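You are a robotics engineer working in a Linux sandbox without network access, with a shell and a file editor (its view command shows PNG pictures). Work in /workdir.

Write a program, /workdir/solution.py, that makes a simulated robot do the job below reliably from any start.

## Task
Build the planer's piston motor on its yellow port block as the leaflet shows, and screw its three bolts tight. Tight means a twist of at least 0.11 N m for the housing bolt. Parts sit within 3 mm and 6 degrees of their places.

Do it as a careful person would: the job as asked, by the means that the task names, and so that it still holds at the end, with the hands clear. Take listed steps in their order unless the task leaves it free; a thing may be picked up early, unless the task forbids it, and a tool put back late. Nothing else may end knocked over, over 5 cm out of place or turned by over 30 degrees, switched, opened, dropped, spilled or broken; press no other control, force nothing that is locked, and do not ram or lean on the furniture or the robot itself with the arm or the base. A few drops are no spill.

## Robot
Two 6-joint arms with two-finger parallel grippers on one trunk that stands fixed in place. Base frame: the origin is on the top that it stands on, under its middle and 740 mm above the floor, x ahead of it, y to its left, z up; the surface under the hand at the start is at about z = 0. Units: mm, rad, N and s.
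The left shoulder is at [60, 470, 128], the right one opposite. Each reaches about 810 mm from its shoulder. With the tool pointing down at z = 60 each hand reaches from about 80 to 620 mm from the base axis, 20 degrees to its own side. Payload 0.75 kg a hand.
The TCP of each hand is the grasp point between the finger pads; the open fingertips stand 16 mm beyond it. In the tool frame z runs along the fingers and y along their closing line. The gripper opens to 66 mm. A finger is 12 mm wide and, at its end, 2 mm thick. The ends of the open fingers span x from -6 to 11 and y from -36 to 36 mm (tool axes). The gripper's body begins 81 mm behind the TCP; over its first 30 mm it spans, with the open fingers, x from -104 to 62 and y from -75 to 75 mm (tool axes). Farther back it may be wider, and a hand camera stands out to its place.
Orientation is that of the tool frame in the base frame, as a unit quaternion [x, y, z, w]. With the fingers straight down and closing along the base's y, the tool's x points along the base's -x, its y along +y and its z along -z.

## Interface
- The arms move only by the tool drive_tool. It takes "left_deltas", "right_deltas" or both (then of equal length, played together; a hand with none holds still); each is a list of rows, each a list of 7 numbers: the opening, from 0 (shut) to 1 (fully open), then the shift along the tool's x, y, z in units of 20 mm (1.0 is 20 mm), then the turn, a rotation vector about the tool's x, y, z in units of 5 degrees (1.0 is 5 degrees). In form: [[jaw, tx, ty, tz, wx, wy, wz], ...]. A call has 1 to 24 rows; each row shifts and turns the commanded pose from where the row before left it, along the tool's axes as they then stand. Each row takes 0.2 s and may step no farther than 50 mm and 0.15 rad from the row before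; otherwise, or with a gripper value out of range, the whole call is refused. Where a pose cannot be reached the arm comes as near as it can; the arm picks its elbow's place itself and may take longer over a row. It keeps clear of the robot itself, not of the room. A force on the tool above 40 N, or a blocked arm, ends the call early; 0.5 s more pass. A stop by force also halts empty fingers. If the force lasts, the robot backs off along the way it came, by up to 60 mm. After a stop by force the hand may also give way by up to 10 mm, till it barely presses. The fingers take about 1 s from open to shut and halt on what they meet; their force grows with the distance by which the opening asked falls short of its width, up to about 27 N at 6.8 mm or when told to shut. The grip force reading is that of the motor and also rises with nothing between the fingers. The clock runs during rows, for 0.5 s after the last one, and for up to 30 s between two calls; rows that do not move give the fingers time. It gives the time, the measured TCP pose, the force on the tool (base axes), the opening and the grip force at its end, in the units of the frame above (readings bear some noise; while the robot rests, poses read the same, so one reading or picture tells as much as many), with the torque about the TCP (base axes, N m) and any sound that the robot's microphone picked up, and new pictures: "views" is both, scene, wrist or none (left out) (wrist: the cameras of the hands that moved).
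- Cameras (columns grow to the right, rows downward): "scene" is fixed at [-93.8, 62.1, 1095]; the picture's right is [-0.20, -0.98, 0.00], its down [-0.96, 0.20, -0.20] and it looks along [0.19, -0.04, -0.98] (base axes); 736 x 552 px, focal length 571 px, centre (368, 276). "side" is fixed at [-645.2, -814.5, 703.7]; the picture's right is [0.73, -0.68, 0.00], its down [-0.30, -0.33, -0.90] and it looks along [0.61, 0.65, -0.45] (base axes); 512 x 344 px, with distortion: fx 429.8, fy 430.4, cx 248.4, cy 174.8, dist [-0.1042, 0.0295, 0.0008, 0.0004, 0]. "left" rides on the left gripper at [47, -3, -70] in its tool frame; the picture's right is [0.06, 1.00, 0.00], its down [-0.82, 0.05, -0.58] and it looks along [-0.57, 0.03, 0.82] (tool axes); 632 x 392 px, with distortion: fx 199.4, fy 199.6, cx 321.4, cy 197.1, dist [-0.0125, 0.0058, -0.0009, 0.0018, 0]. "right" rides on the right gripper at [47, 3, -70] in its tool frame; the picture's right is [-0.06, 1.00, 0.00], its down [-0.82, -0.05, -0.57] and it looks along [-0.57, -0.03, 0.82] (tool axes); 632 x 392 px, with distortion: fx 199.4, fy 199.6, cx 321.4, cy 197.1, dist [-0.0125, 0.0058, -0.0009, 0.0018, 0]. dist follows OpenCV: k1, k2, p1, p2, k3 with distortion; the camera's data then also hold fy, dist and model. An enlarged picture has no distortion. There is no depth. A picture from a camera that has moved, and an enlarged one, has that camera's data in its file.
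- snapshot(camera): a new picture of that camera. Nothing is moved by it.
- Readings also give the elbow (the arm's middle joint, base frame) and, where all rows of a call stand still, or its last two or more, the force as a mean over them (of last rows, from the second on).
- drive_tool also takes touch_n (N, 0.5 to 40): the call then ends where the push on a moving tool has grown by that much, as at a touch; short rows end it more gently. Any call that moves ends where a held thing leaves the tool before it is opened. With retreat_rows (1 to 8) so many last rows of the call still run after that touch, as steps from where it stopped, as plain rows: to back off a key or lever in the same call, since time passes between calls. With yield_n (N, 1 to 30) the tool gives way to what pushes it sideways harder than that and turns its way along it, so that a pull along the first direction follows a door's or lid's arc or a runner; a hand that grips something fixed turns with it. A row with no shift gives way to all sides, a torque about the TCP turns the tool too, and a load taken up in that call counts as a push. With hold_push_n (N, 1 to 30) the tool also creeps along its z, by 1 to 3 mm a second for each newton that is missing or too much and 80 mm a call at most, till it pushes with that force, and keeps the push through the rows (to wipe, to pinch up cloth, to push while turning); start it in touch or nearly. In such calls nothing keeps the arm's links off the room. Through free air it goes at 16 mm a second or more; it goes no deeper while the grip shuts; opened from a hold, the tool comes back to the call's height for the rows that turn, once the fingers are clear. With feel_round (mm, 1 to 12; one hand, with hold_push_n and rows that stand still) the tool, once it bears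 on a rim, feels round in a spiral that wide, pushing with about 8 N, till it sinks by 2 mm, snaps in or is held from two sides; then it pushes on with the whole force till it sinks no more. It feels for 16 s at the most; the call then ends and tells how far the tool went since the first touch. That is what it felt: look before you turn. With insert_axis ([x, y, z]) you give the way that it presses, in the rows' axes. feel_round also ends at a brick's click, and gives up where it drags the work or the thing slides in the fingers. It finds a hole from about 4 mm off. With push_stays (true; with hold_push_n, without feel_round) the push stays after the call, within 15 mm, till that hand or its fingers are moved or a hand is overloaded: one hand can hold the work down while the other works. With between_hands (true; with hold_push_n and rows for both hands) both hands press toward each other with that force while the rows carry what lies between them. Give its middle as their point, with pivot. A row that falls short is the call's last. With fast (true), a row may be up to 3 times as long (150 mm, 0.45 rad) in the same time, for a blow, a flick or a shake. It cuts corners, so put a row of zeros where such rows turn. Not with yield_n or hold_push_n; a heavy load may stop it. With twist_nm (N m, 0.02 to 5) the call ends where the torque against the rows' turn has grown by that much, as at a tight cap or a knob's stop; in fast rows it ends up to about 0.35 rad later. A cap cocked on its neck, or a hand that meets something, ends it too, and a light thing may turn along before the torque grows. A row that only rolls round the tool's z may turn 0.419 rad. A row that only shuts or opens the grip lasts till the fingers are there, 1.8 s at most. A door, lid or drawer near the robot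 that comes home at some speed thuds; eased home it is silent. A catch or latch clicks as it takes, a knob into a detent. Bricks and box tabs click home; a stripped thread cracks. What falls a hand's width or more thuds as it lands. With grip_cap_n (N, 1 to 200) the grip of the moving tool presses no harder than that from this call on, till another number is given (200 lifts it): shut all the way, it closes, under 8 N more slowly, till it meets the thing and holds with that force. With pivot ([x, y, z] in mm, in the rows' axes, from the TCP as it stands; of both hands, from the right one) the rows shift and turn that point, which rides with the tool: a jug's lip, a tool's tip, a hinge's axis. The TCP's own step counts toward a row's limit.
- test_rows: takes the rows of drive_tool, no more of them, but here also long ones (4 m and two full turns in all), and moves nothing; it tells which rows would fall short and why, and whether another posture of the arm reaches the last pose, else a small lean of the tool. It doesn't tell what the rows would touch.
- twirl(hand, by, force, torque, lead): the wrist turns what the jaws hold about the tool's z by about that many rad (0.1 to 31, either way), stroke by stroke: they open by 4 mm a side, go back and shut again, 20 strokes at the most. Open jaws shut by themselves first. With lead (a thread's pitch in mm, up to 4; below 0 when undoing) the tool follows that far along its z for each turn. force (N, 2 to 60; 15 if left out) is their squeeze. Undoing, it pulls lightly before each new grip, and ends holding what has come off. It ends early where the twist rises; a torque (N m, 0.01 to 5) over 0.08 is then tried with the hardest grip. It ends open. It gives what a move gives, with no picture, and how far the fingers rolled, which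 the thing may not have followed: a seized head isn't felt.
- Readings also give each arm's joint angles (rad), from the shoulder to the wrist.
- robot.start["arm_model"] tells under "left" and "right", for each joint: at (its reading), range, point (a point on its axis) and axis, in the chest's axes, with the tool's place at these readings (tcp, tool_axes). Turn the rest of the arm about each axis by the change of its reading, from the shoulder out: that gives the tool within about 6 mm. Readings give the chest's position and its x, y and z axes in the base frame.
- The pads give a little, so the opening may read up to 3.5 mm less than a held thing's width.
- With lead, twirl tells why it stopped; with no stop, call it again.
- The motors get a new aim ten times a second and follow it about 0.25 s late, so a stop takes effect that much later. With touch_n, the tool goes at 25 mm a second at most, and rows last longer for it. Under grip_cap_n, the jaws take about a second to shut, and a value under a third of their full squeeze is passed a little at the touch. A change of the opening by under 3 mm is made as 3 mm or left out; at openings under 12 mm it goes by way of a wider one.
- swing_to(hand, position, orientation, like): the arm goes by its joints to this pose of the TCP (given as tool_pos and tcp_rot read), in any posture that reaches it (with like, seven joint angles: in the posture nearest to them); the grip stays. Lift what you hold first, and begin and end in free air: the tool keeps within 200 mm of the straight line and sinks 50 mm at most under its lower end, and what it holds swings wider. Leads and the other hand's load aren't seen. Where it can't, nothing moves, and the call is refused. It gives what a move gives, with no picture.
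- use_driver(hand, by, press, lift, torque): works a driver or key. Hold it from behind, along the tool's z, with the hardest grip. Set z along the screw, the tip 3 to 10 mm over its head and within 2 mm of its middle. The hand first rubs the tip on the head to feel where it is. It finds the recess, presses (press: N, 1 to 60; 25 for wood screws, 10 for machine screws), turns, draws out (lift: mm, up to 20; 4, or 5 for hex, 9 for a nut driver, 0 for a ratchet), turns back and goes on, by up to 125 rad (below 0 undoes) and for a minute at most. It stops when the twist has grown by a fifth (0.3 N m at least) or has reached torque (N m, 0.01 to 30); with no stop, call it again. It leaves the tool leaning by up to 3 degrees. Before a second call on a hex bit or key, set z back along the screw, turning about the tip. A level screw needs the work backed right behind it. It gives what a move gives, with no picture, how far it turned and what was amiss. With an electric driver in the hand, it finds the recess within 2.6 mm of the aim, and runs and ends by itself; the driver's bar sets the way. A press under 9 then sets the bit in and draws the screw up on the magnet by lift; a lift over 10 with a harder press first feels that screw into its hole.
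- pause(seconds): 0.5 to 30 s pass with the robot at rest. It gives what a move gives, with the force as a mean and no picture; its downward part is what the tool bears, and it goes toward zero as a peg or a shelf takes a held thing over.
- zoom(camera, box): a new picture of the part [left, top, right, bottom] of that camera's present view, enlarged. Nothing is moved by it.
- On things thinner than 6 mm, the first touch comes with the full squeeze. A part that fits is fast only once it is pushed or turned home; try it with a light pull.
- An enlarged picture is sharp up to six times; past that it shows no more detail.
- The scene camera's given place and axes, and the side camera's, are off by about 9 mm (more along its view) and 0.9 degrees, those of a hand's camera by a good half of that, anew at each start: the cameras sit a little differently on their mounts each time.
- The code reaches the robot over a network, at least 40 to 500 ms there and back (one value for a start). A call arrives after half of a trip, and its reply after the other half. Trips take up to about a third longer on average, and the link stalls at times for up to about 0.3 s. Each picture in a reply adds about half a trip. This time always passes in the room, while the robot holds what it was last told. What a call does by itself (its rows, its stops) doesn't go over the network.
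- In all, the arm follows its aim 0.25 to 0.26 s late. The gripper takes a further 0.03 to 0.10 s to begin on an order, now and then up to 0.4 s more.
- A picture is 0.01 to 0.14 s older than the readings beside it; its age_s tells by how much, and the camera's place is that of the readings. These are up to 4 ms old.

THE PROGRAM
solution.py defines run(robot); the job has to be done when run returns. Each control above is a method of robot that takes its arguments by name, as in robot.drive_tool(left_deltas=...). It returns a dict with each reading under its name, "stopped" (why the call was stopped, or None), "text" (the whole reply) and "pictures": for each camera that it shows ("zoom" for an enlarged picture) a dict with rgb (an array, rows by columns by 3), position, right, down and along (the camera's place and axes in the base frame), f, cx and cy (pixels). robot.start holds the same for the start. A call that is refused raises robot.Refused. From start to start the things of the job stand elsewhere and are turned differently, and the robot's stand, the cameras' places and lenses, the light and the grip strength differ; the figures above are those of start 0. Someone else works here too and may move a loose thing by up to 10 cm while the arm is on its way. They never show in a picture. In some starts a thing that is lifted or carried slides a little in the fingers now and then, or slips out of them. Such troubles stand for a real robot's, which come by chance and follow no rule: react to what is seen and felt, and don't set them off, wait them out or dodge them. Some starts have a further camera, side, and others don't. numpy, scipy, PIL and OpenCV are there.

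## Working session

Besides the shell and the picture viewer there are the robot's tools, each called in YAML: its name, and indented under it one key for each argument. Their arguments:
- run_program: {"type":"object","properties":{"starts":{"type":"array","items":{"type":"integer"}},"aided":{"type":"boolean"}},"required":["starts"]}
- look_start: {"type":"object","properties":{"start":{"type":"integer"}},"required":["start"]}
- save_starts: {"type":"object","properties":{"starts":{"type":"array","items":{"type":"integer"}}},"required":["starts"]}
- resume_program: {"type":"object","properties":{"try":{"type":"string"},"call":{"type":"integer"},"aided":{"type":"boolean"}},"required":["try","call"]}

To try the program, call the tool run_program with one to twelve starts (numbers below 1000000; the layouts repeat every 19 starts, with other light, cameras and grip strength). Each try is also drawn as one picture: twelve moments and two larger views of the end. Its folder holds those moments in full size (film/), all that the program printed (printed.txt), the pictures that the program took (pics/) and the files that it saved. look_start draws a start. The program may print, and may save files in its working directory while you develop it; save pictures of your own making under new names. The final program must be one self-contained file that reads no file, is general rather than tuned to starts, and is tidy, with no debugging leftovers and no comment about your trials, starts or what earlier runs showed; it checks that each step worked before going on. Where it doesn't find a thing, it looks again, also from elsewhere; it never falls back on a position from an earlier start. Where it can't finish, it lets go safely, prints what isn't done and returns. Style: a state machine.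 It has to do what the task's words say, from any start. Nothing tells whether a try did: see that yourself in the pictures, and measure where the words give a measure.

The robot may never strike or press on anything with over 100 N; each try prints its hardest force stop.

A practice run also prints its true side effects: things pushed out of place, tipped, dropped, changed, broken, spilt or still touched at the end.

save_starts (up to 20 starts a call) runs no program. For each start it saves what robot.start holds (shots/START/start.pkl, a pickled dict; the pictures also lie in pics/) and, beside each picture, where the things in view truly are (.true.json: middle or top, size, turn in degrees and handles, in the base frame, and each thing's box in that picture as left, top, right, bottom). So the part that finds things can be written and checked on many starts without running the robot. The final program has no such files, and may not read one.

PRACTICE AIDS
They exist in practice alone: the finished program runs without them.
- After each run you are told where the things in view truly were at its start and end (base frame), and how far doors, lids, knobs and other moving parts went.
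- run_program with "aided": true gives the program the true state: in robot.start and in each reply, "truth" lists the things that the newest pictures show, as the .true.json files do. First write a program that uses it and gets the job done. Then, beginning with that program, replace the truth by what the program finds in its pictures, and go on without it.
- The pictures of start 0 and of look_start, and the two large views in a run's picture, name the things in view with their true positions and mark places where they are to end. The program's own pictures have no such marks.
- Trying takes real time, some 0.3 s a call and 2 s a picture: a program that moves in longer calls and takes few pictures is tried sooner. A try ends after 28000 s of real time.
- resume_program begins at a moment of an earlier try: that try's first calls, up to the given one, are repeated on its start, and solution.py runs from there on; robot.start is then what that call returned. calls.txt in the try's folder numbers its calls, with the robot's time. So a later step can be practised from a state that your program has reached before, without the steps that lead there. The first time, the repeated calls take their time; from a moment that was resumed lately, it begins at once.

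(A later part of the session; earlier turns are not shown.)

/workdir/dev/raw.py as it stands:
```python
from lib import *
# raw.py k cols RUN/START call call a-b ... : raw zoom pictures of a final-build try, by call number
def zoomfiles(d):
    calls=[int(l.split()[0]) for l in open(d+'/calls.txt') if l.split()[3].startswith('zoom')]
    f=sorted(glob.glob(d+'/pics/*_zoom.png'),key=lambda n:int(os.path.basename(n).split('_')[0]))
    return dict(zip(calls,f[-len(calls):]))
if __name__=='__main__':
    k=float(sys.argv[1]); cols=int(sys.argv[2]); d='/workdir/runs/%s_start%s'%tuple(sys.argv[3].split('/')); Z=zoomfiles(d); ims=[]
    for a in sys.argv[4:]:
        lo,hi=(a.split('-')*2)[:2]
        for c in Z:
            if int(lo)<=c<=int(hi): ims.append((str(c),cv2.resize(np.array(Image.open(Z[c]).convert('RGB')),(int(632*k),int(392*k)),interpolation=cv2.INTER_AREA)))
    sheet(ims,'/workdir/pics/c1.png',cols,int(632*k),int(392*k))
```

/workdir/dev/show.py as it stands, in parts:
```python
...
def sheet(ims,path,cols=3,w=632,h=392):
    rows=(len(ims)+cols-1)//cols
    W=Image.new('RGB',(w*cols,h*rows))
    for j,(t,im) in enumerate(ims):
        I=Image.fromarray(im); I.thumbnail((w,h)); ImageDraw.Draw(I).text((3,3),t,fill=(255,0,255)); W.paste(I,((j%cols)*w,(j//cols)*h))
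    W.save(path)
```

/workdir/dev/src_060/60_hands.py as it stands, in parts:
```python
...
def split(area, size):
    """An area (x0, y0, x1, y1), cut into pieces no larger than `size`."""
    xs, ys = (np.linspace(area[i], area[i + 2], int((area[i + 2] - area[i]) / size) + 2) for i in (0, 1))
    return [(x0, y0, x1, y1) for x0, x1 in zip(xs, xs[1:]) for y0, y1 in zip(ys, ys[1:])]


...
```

View /workdir/pics/c1.png

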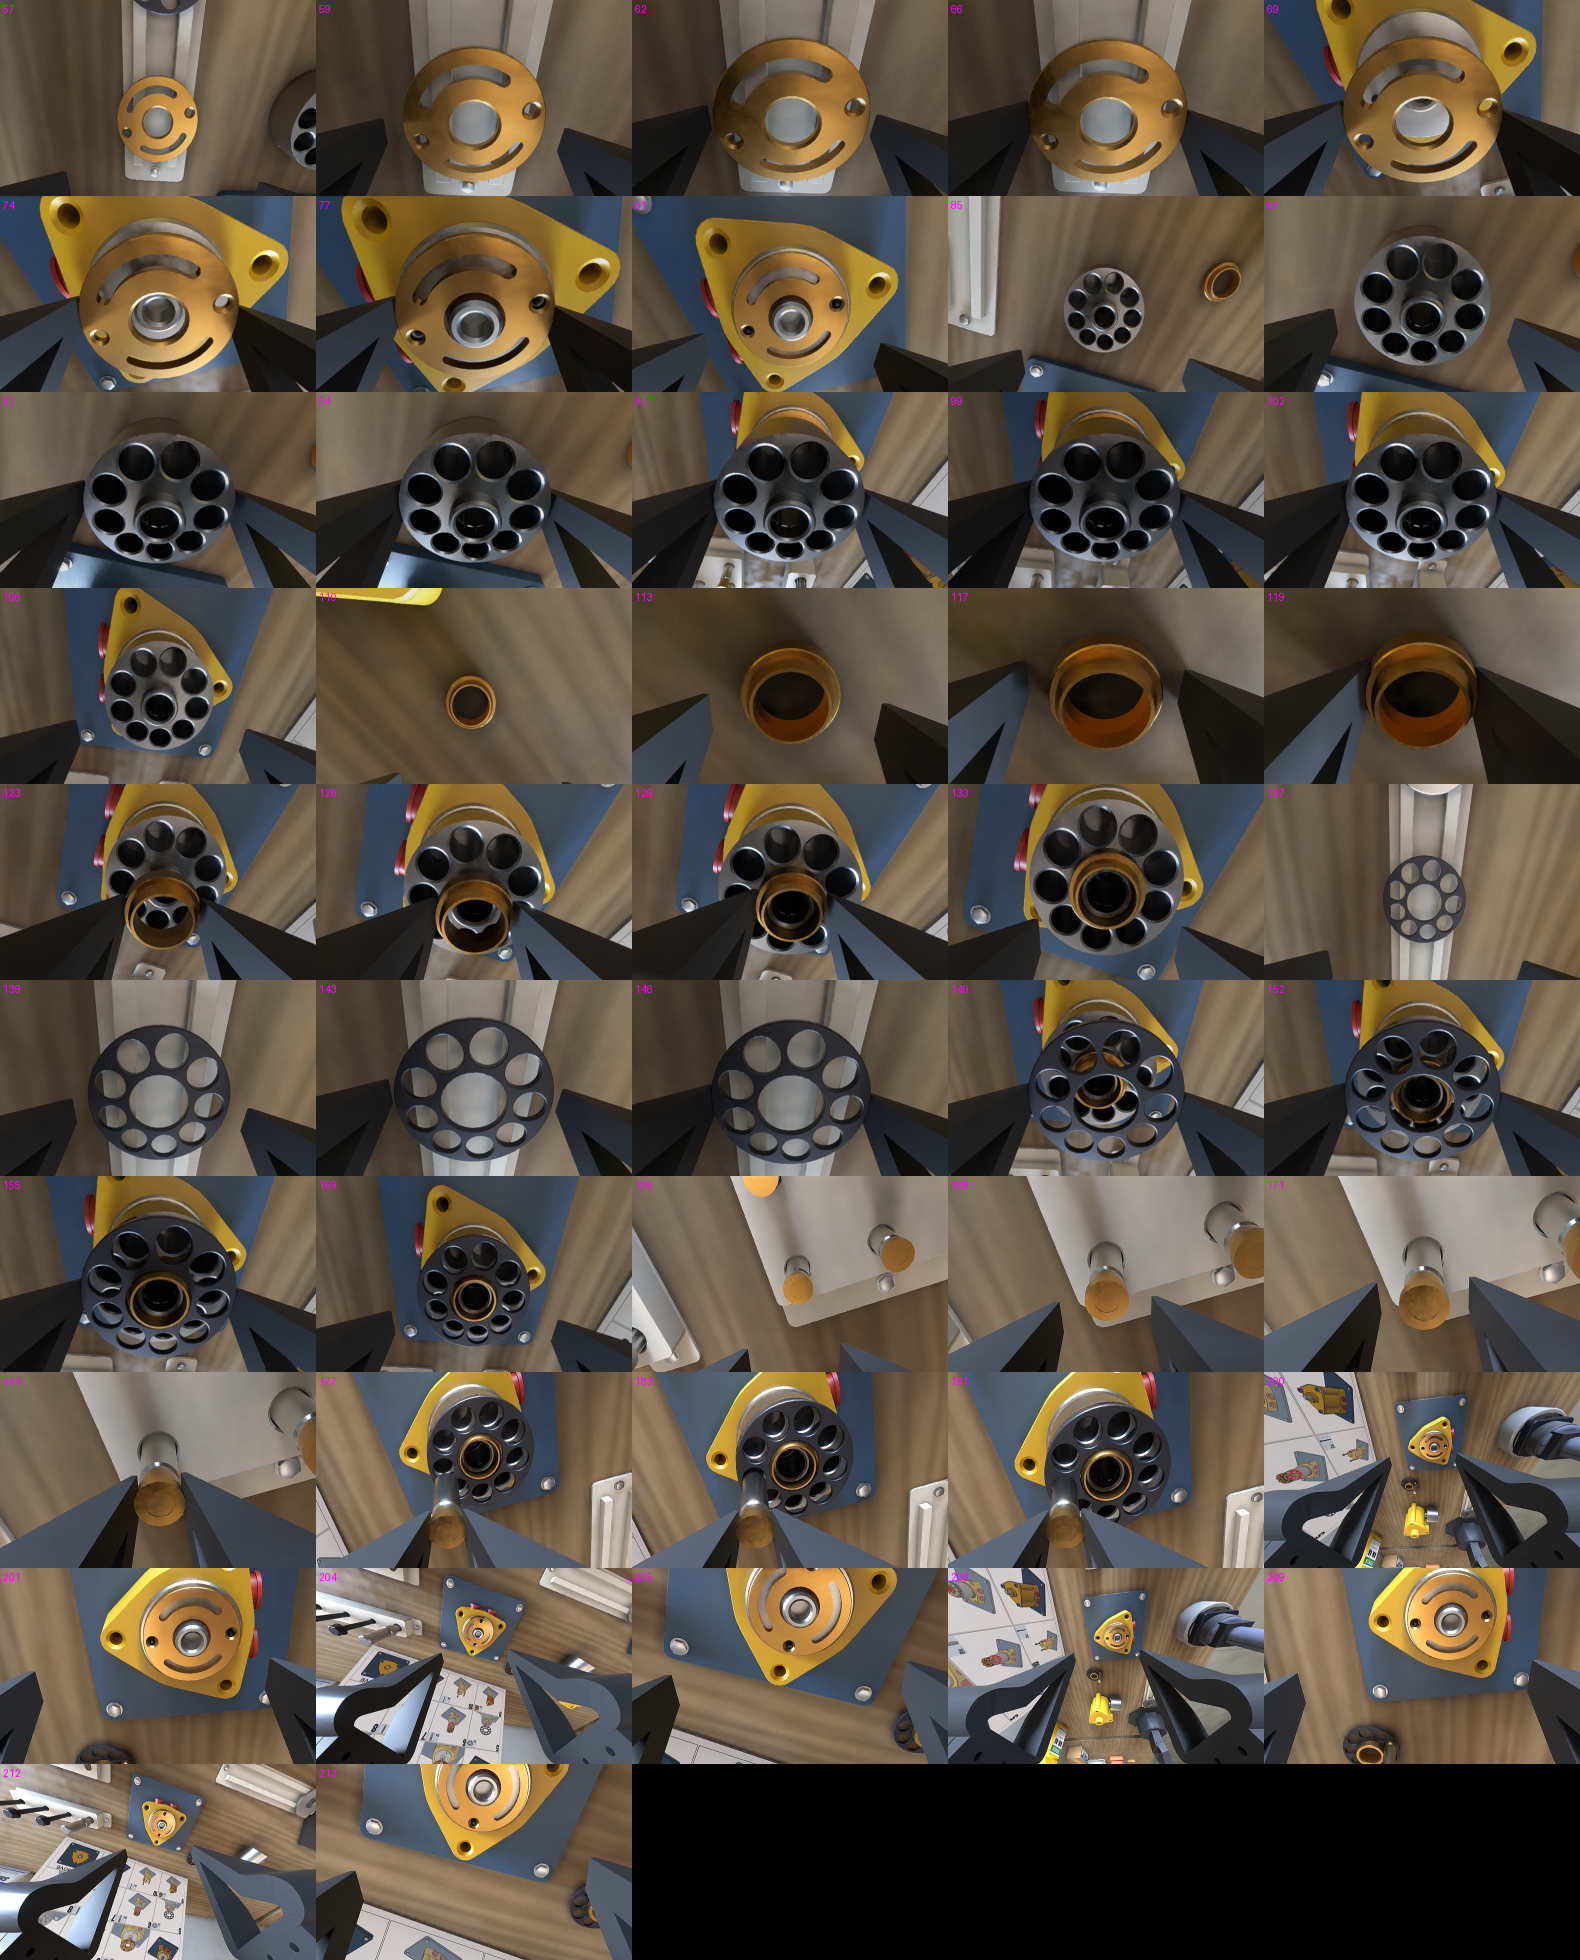

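View /workdir/runs/060_start81/film.png

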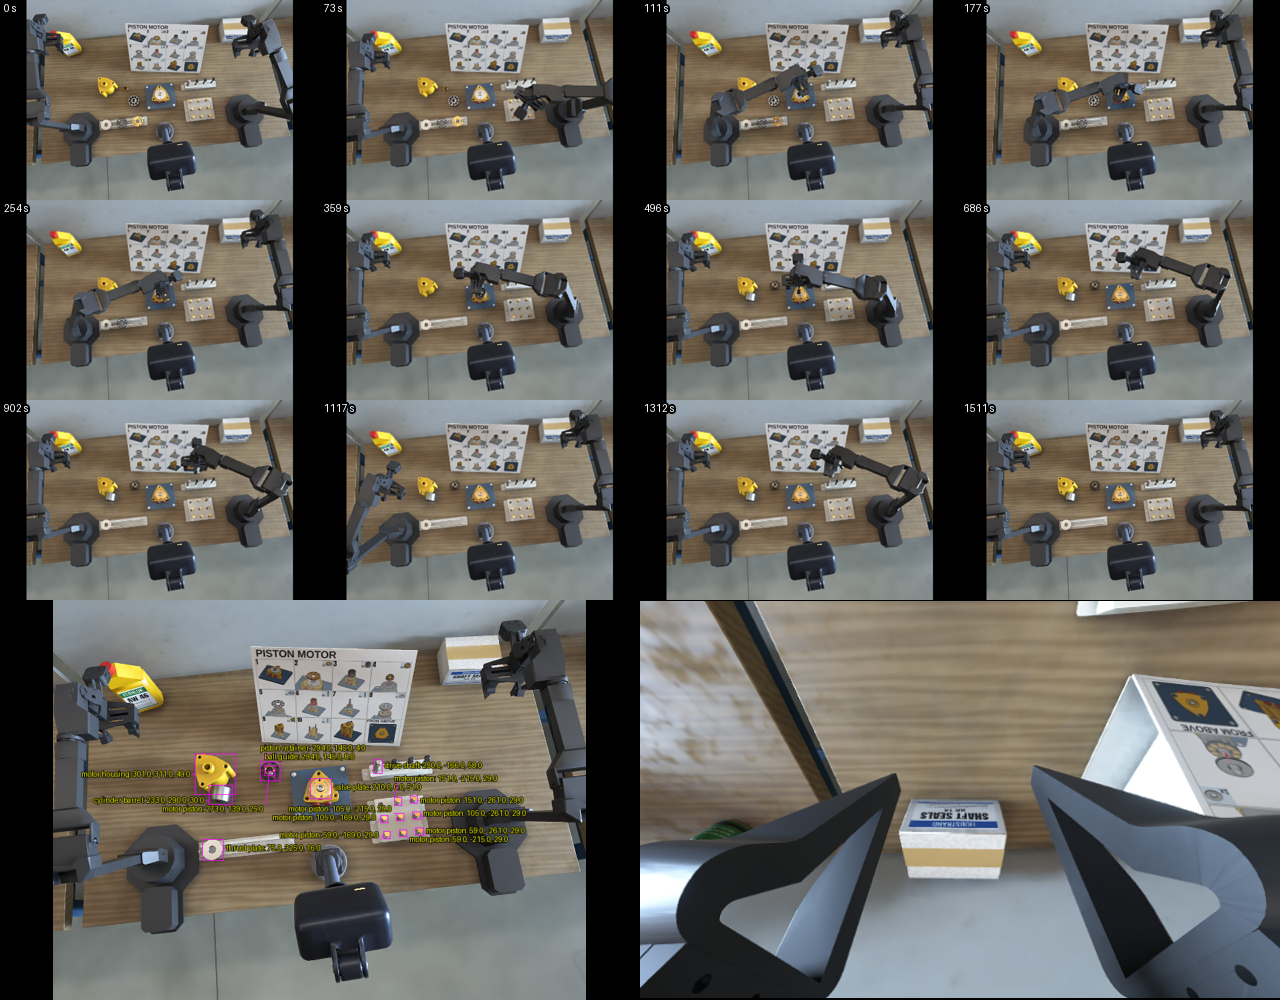

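```bash
cd /workdir/dev; sed -n 174,201p ../runs/060_start81/calls.txt | tr '\n' ';'; echo; python3 raw.py 1.0 2 060/81 159 177 183 191; cp ../pics/c1.png ../pics/c81.png; python3 - <<'EOF'
L=[l.split() for l in open('/workdir/runs/060_start88/calls.txt')]
print(len(L))
print([ (l[0],l[1]) for l in L if l[3]=='test_rows'])
EOF
```

```text
174 341.6 s zoom;175 344.4 s drive_tool;176 349.6 s drive_tool;177 349.9 s zoom;178 353.3 s drive_tool;179 355.0 s drive_tool;180 356.8 s drive_tool;181 358.6 s drive_tool;182 360.4 s drive_tool;183 360.7 s zoom;184 364.1 s drive_tool;185 366.0 s drive_tool;186 367.8 s drive_tool;187 369.6 s drive_tool;188 371.4 s drive_tool;189 373.2 s drive_tool;190 375.0 s drive_tool;191 375.2 s zoom;192 378.0 s drive_tool;193 380.4 s drive_tool;194 382.4 s drive_tool;195 383.0 s drive_tool;196 384.4 s drive_tool;197 386.4 s drive_tool;198 387.5 s swing_to;199 389.9 s drive_tool;200 390.1 s zoom;201 391.2 s zoom;
2117
[('54', '130.1'), ('80', '177.1'), ('106', '225.7'), ('137', '278.9'), ('168', '341.2'), ('918', '1771.7'), ('1104', '2145.4'), ('1205', '2349.6'), ('1232', '2404.4'), ('1259', '2459.4'), ('1291', '2523.7'), ('1322', '2584.5'), ('1374', '2691.2'), ('1471', '2888.9'), ('1528', '2999.6'), ('1569', '3076.4'), ('1614', '3165.2'), ('1663', '3261.4'), ('1717', '3368.7')]
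```

View /workdir/pics/c81.png

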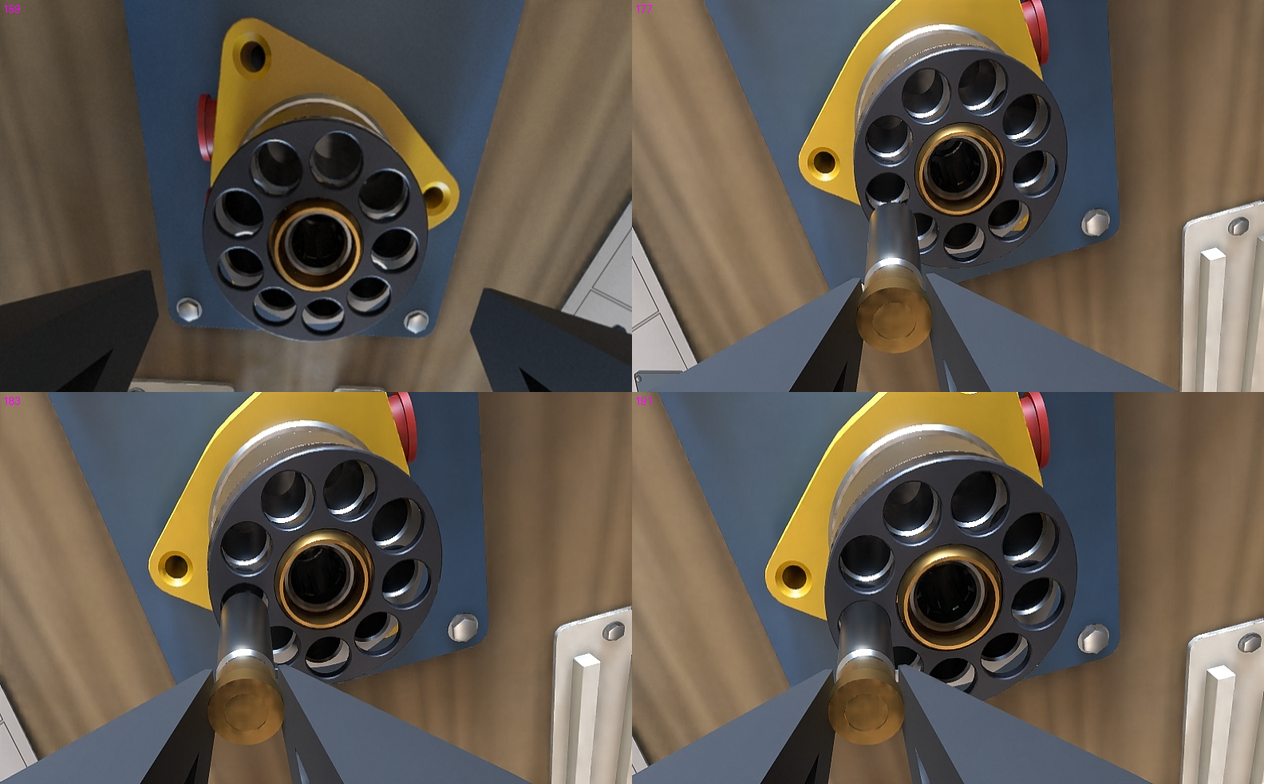

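```bash
cd /workdir/dev; python3 - <<'EOF'
from raw import *
Z=zoomfiles('/workdir/runs/060_start88'); cs=[c for c in Z if 160<=c<=1210]
print(len(cs), cs)
sel=[c for c in cs if c in (cs[0],)]+cs[5:13]+cs[13::9]
ims=[(str(c),cv2.resize(np.array(Image.open(Z[c]).convert('RGB')),(474,294),interpolation=cv2.INTER_AREA)) for c in sel[:24]]
sheet(ims,'/workdir/pics/c88.png',4,474,294)
EOF
cd ..; cat > solution.py <<'EOF'
def run(robot):
    print(robot.start["text"])
EOF
```

```text
147 [160, 164, 171, 173, 176, 178, 181, 186, 195, 199, 209, 214, 221, 230, 237, 244, 251, 256, 264, 276, 287, 298, 308, 314, 320, 326, 332, 335, 339, 346, 355, 364, 375, 383, 389, 399, 407, 417, 425, 434, 443, 451, 461, 472, 478, 484, 490, 496, 499, 501, 504, 509, 516, 522, 530, 540, 548, 553, 558, 569, 574, 580, 587, 593, 602, 608, 614, 620, 626, 630, 634, 639, 649, 657, 662, 676, 688, 699, 706, 717, 729, 740, 757, 771, 781, 790, 796, 802, 808, 814, 817, 820, 827, 833, 842, 853, 863, 876, 888, 894, 902, 910, 917, 921, 923, 926, 928, 931, 934, 949, 955, 970, 975, 989, 994, 1002, 1014, 1030, 1038, 1048, 1051, 1056, 1061, 1069, 1076, 1087, 1094, 1103, 1107, 1109, 1112, 1115, 1119, 1123, 1129, 1139, 1145, 1153, 1165, 1171, 1177, 1183, 1188, 1196, 1204, 1208, 1210]
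```

resume_program:
  try: "060_start81"
  call: 194

```text
start 81: the program ran to its end; ended at 382 s after 0 calls; force stops 0; side effects: none; picture: runs/061_start81/film.png
truly, at the start (base frame, mm): valve plate middle [75.0, 145.0, 16.0], turned -70.0 degrees; cylinder barrel middle [192.0, 155.0, 24.0], turned -79.0 degrees; ball guide middle [280.0, 202.0, 7.0], turned -82.0 degrees; piston retainer middle [75.0, 235.0, 15.0], turned -90.0 degrees; motor piston middle [59.0, -169.0, 29.0], turned -90.0 degrees; motor piston middle [59.0, -215.0, 29.0], turned -90.0 degrees; motor piston middle [59.0, -261.0, 29.0], turned -90.0 degrees; motor piston middle [105.0, -169.0, 29.0], turned -90.0 degrees; motor piston middle [105.0, -215.0, 29.0], turned -90.0 degrees; motor piston middle [105.0, -261.0, 29.0], turned -90.0 degrees; motor piston middle [151.0, -169.0, 29.0], turned -90.0 degrees; motor piston middle [151.0, -215.0, 29.0], turned -90.0 degrees; motor piston middle [151.0, -261.0, 29.0], turned -90.0 degrees; drive shaft middle [250.0, -166.0, 58.0], turned -90.0 degrees; thrust plate middle [75.0, 325.0, 16.0], turned -90.0 degrees; motor housing middle [301.0, 310.0, 49.0], turned -55.0 degrees
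truly, at the end (base frame, mm): valve plate middle [210.0, 0.0, 51.0], turned -89.0 degrees; cylinder barrel middle [218.0, 24.0, 79.0], turned -78.0 degrees; ball guide middle [220.0, 31.0, 101.0], turned -2.0 degrees; piston retainer middle [221.0, 32.0, 106.0], turned -82.0 degrees; motor piston middle [59.0, -169.0, 29.0], turned -90.0 degrees; motor piston middle [59.0, -215.0, 29.0], turned -90.0 degrees; motor piston middle [59.0, -261.0, 29.0], turned -90.0 degrees; motor piston middle [105.0, -169.0, 29.0], turned -90.0 degrees; motor piston middle [105.0, -215.0, 29.0], turned -90.0 degrees; motor piston middle [105.0, -261.0, 29.0], turned -90.0 degrees; motor piston middle [239.0, 30.0, 83.0], turned -92.0 degrees; motor piston middle [151.0, -215.0, 29.0], turned -90.0 degrees; motor piston middle [151.0, -261.0, 29.0], turned -90.0 degrees; drive shaft middle [250.0, -166.0, 58.0], turned -90.0 degrees; thrust plate middle [75.0, 325.0, 16.0], turned -90.0 degrees; motor housing middle [301.0, 310.0, 49.0], turned -55.0 degrees
time: 382.4
left_tool_pos: [352.0, 467.9, 240.9]
left_tcp_rot: [-0.006, 1.0, -0.014, 0.005]
left_force: [0.1, 0.5, -0.5]
left_ft_torque: [-0.01, 0.01, 0.01]
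left_grip_width: 66.0
left_grasp_force: 0.0
left_joint angles: [-0.012, -0.229, 0.0, 1.775, 0.028, 1.585, 0.0]
left_elbow: [50.0, 470.1, 433.9]
right_tool_pos: [227.7, 11.7, 133.0]
right_tcp_rot: [-0.604, 0.797, 0.002, 0.025]
right_force: [-1.0, -2.5, -1.4]
right_ft_torque: [0.04, 0.0, 0.05]
right_grip_width: 5.8
right_grasp_force: 0.1
right_joint angles: [1.246, 0.527, 0.0, 1.127, -0.026, 1.445, -0.051]
right_elbow: [125.1, -278.1, 357.1]
right joints allow a turn about the tool's z of: [2.967, -2.967]
chest position: [-0.1, 0.1, 128.0]
chest axes: [[1.0, 0.0, 0.0], [0.0, 1.0, 0.0], [0.0, 0.0, 1.0]]
```

```bash
cd /workdir; cp dev/solution_060.py solution.py
```

```text
(no output)
```

View /workdir/pics/c88.png

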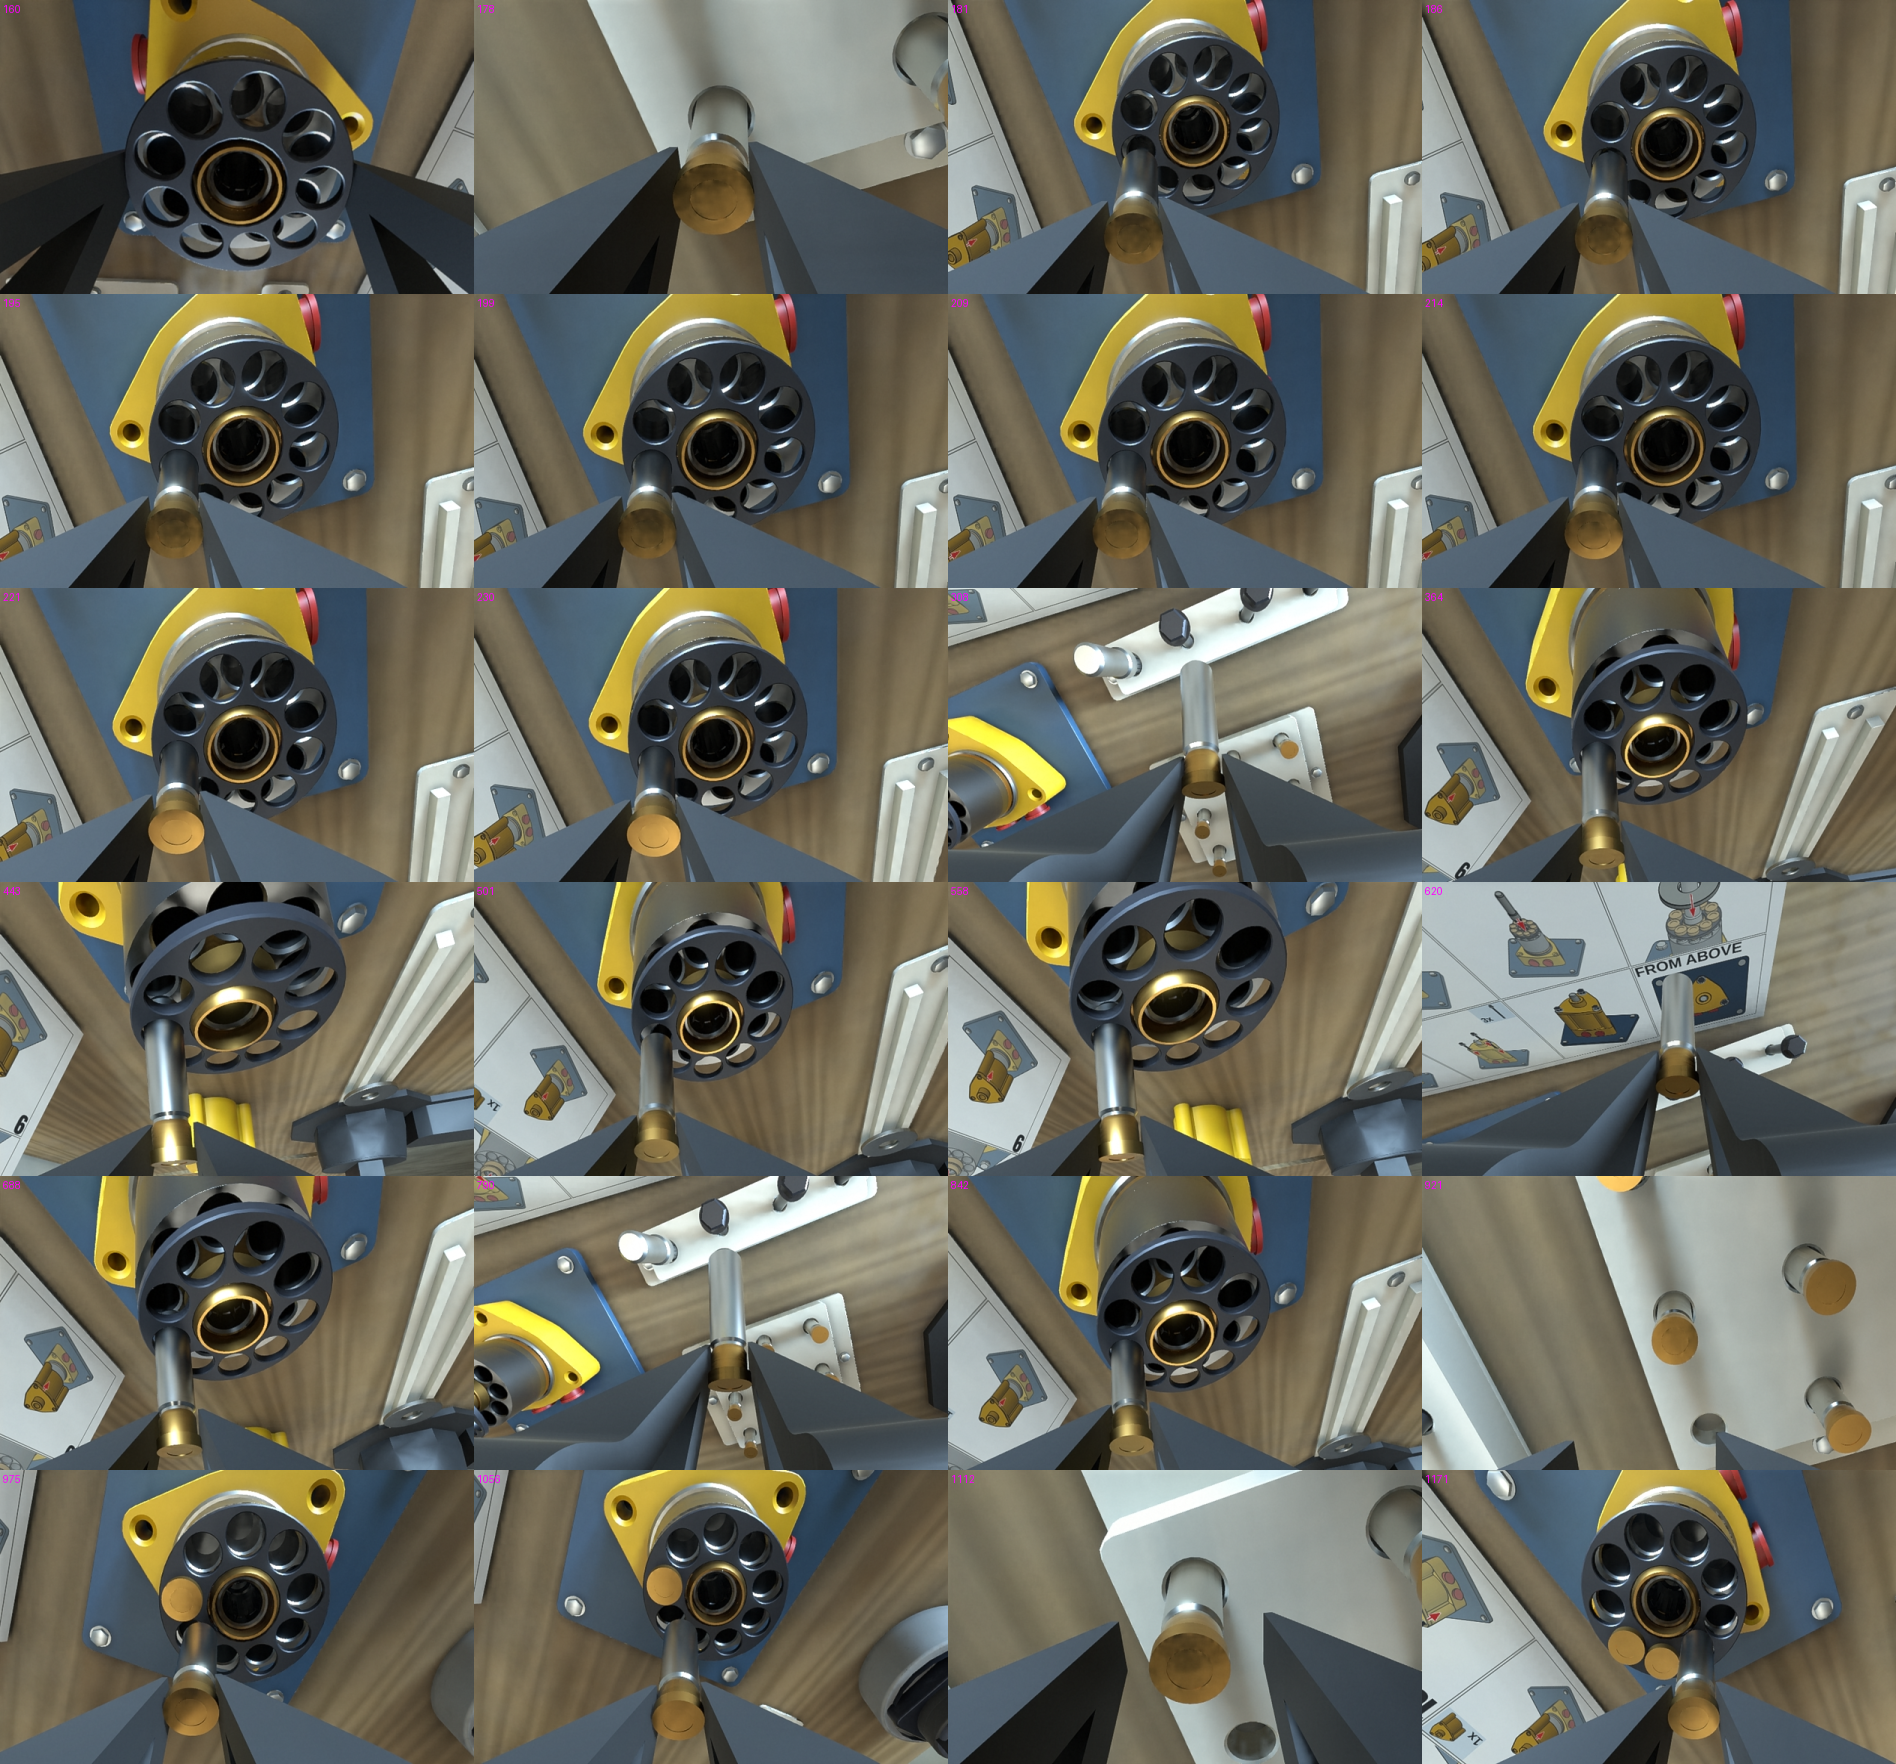

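```bash
cd /workdir; cmp solution.py dev/solution_060.py && cmp solution.py runs/060_start91/solution.py && echo "solution.py is the build that ran 80-91"; python3 -m py_compile solution.py && echo compiles; cd dev; python3 - <<'EOF'
from raw import *
ims=[]
for s in range(80,92):
    d='/workdir/runs/060_start%d'%s
    f=Image.open(d+'/film.png').convert('RGB'); ims.append((str(s),cv2.resize(np.array(f.crop((0,600,640,1000))),(480,300),interpolation=cv2.INTER_AREA)))
    Z=zoomfiles(d); ims.append(('%d last view'%s,cv2.resize(np.array(Image.open(Z[max(Z)]).convert('RGB')),(480,300),interpolation=cv2.INTER_AREA)))
sheet(ims,'/workdir/pics/ends.png',4,480,300)
EOF
```

```text
solution.py is the build that ran 80-91
compiles
```

View /workdir/pics/ends.png

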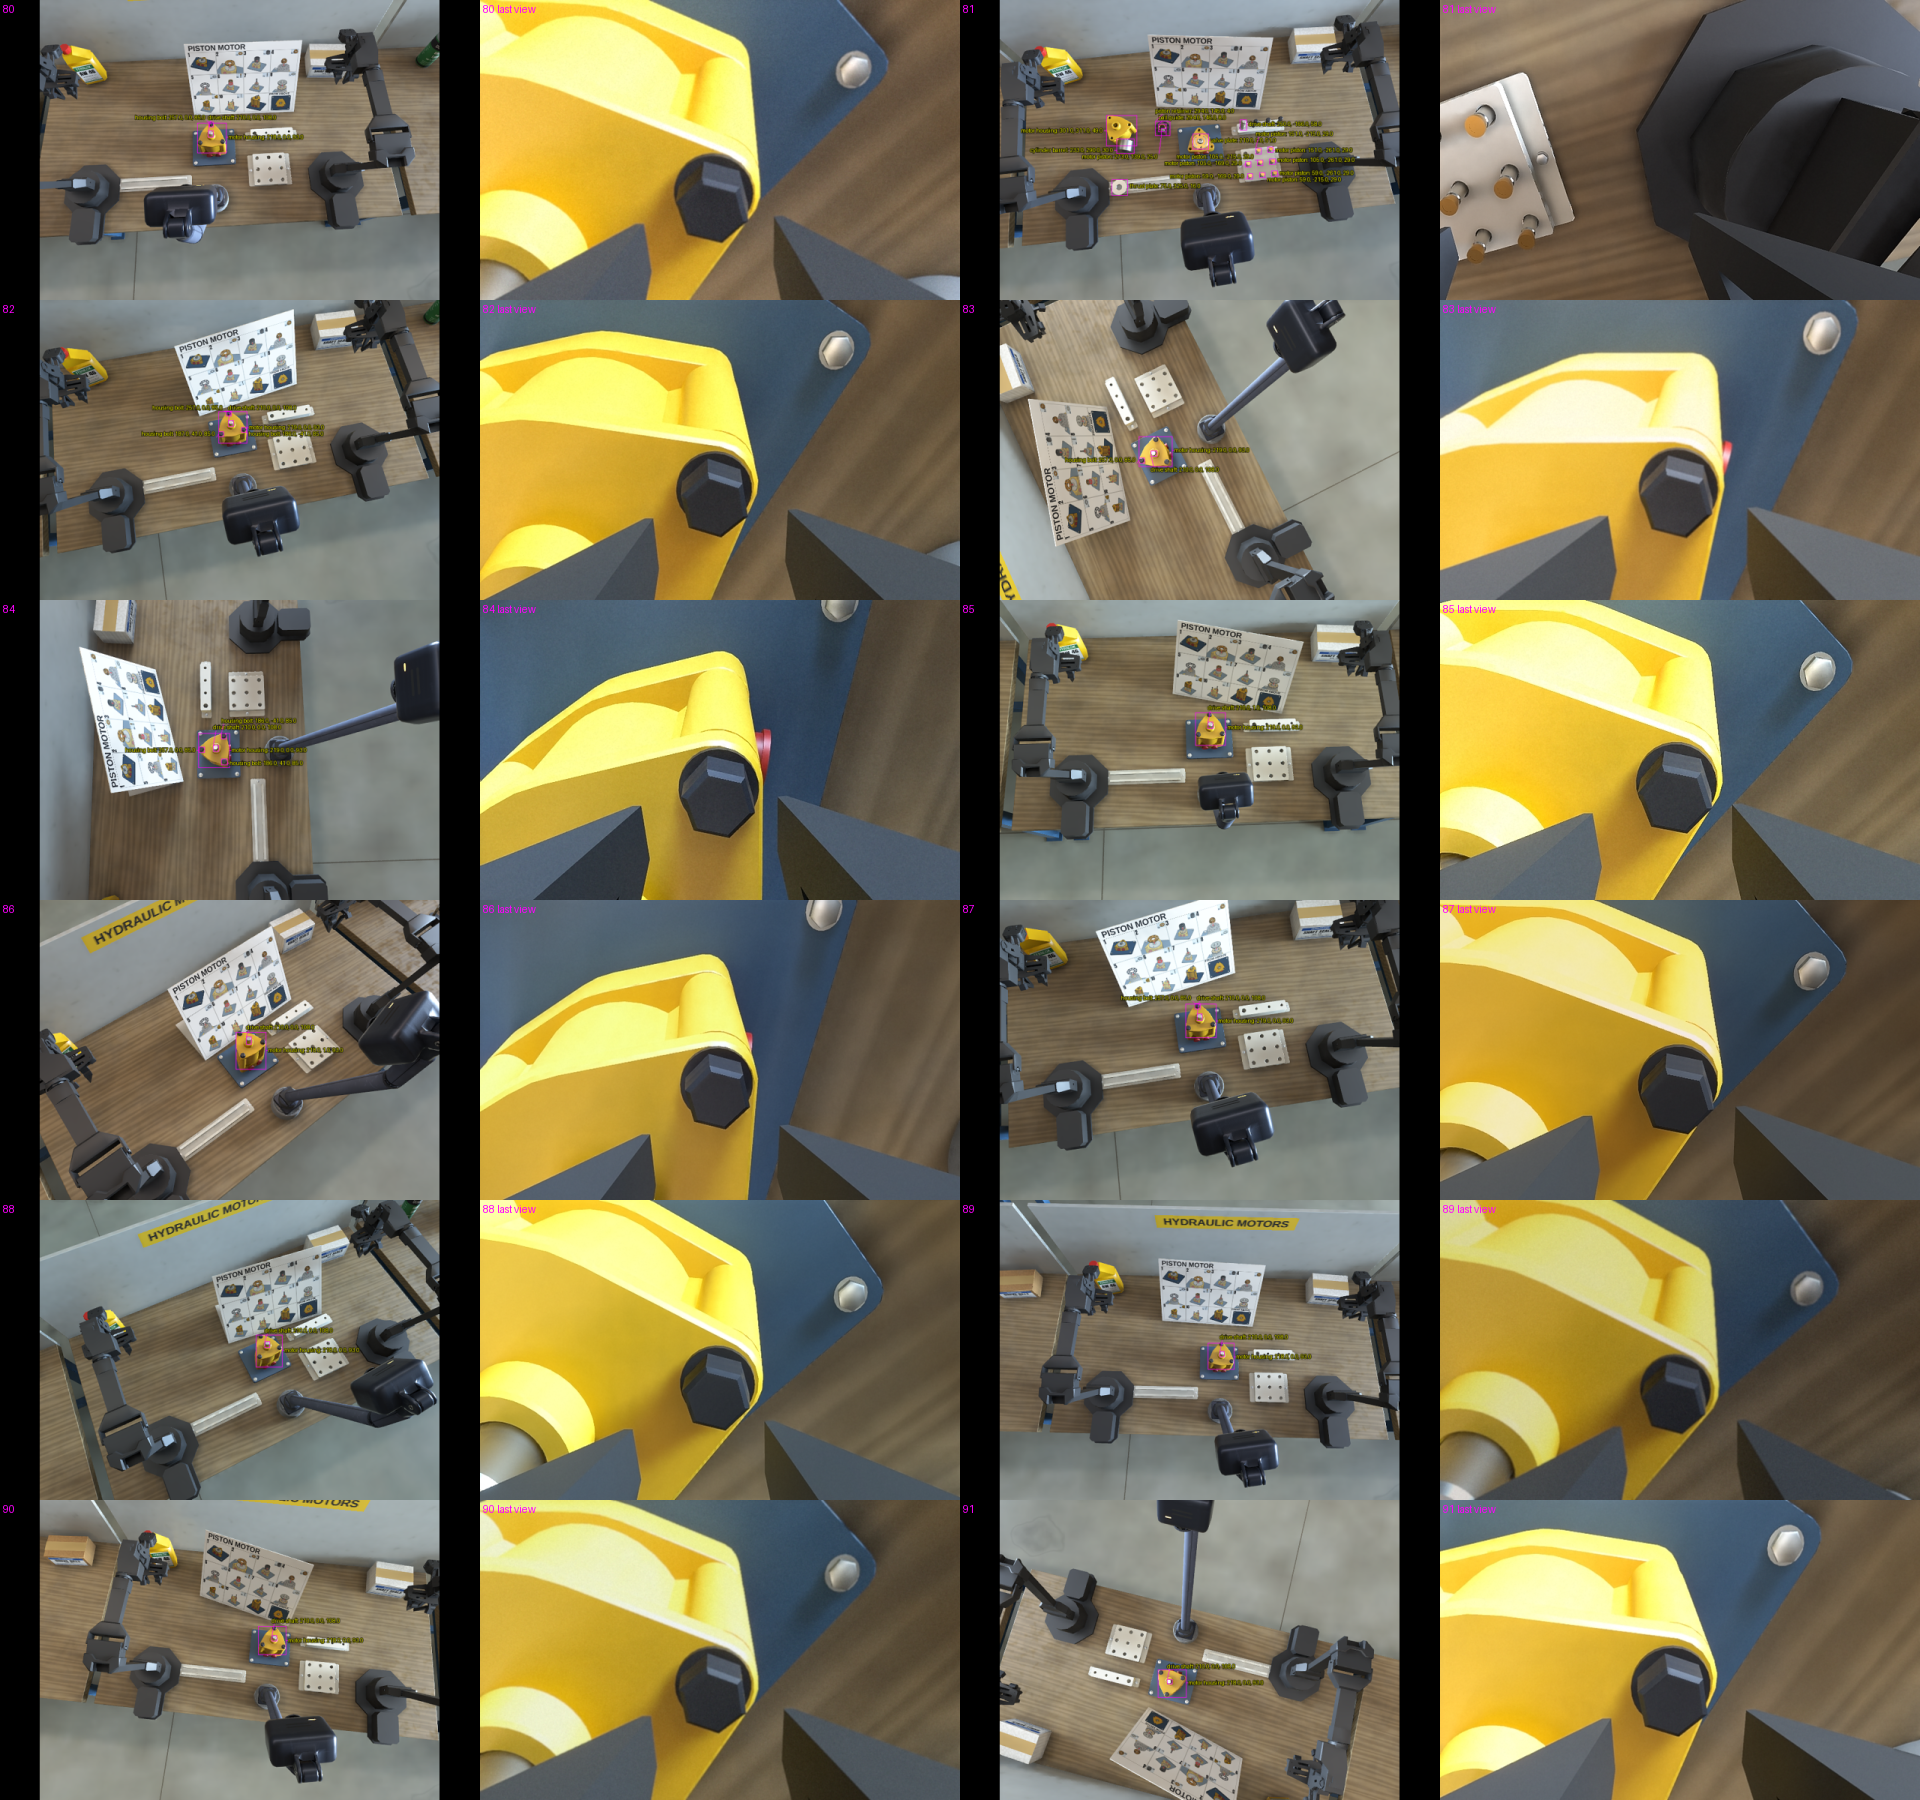

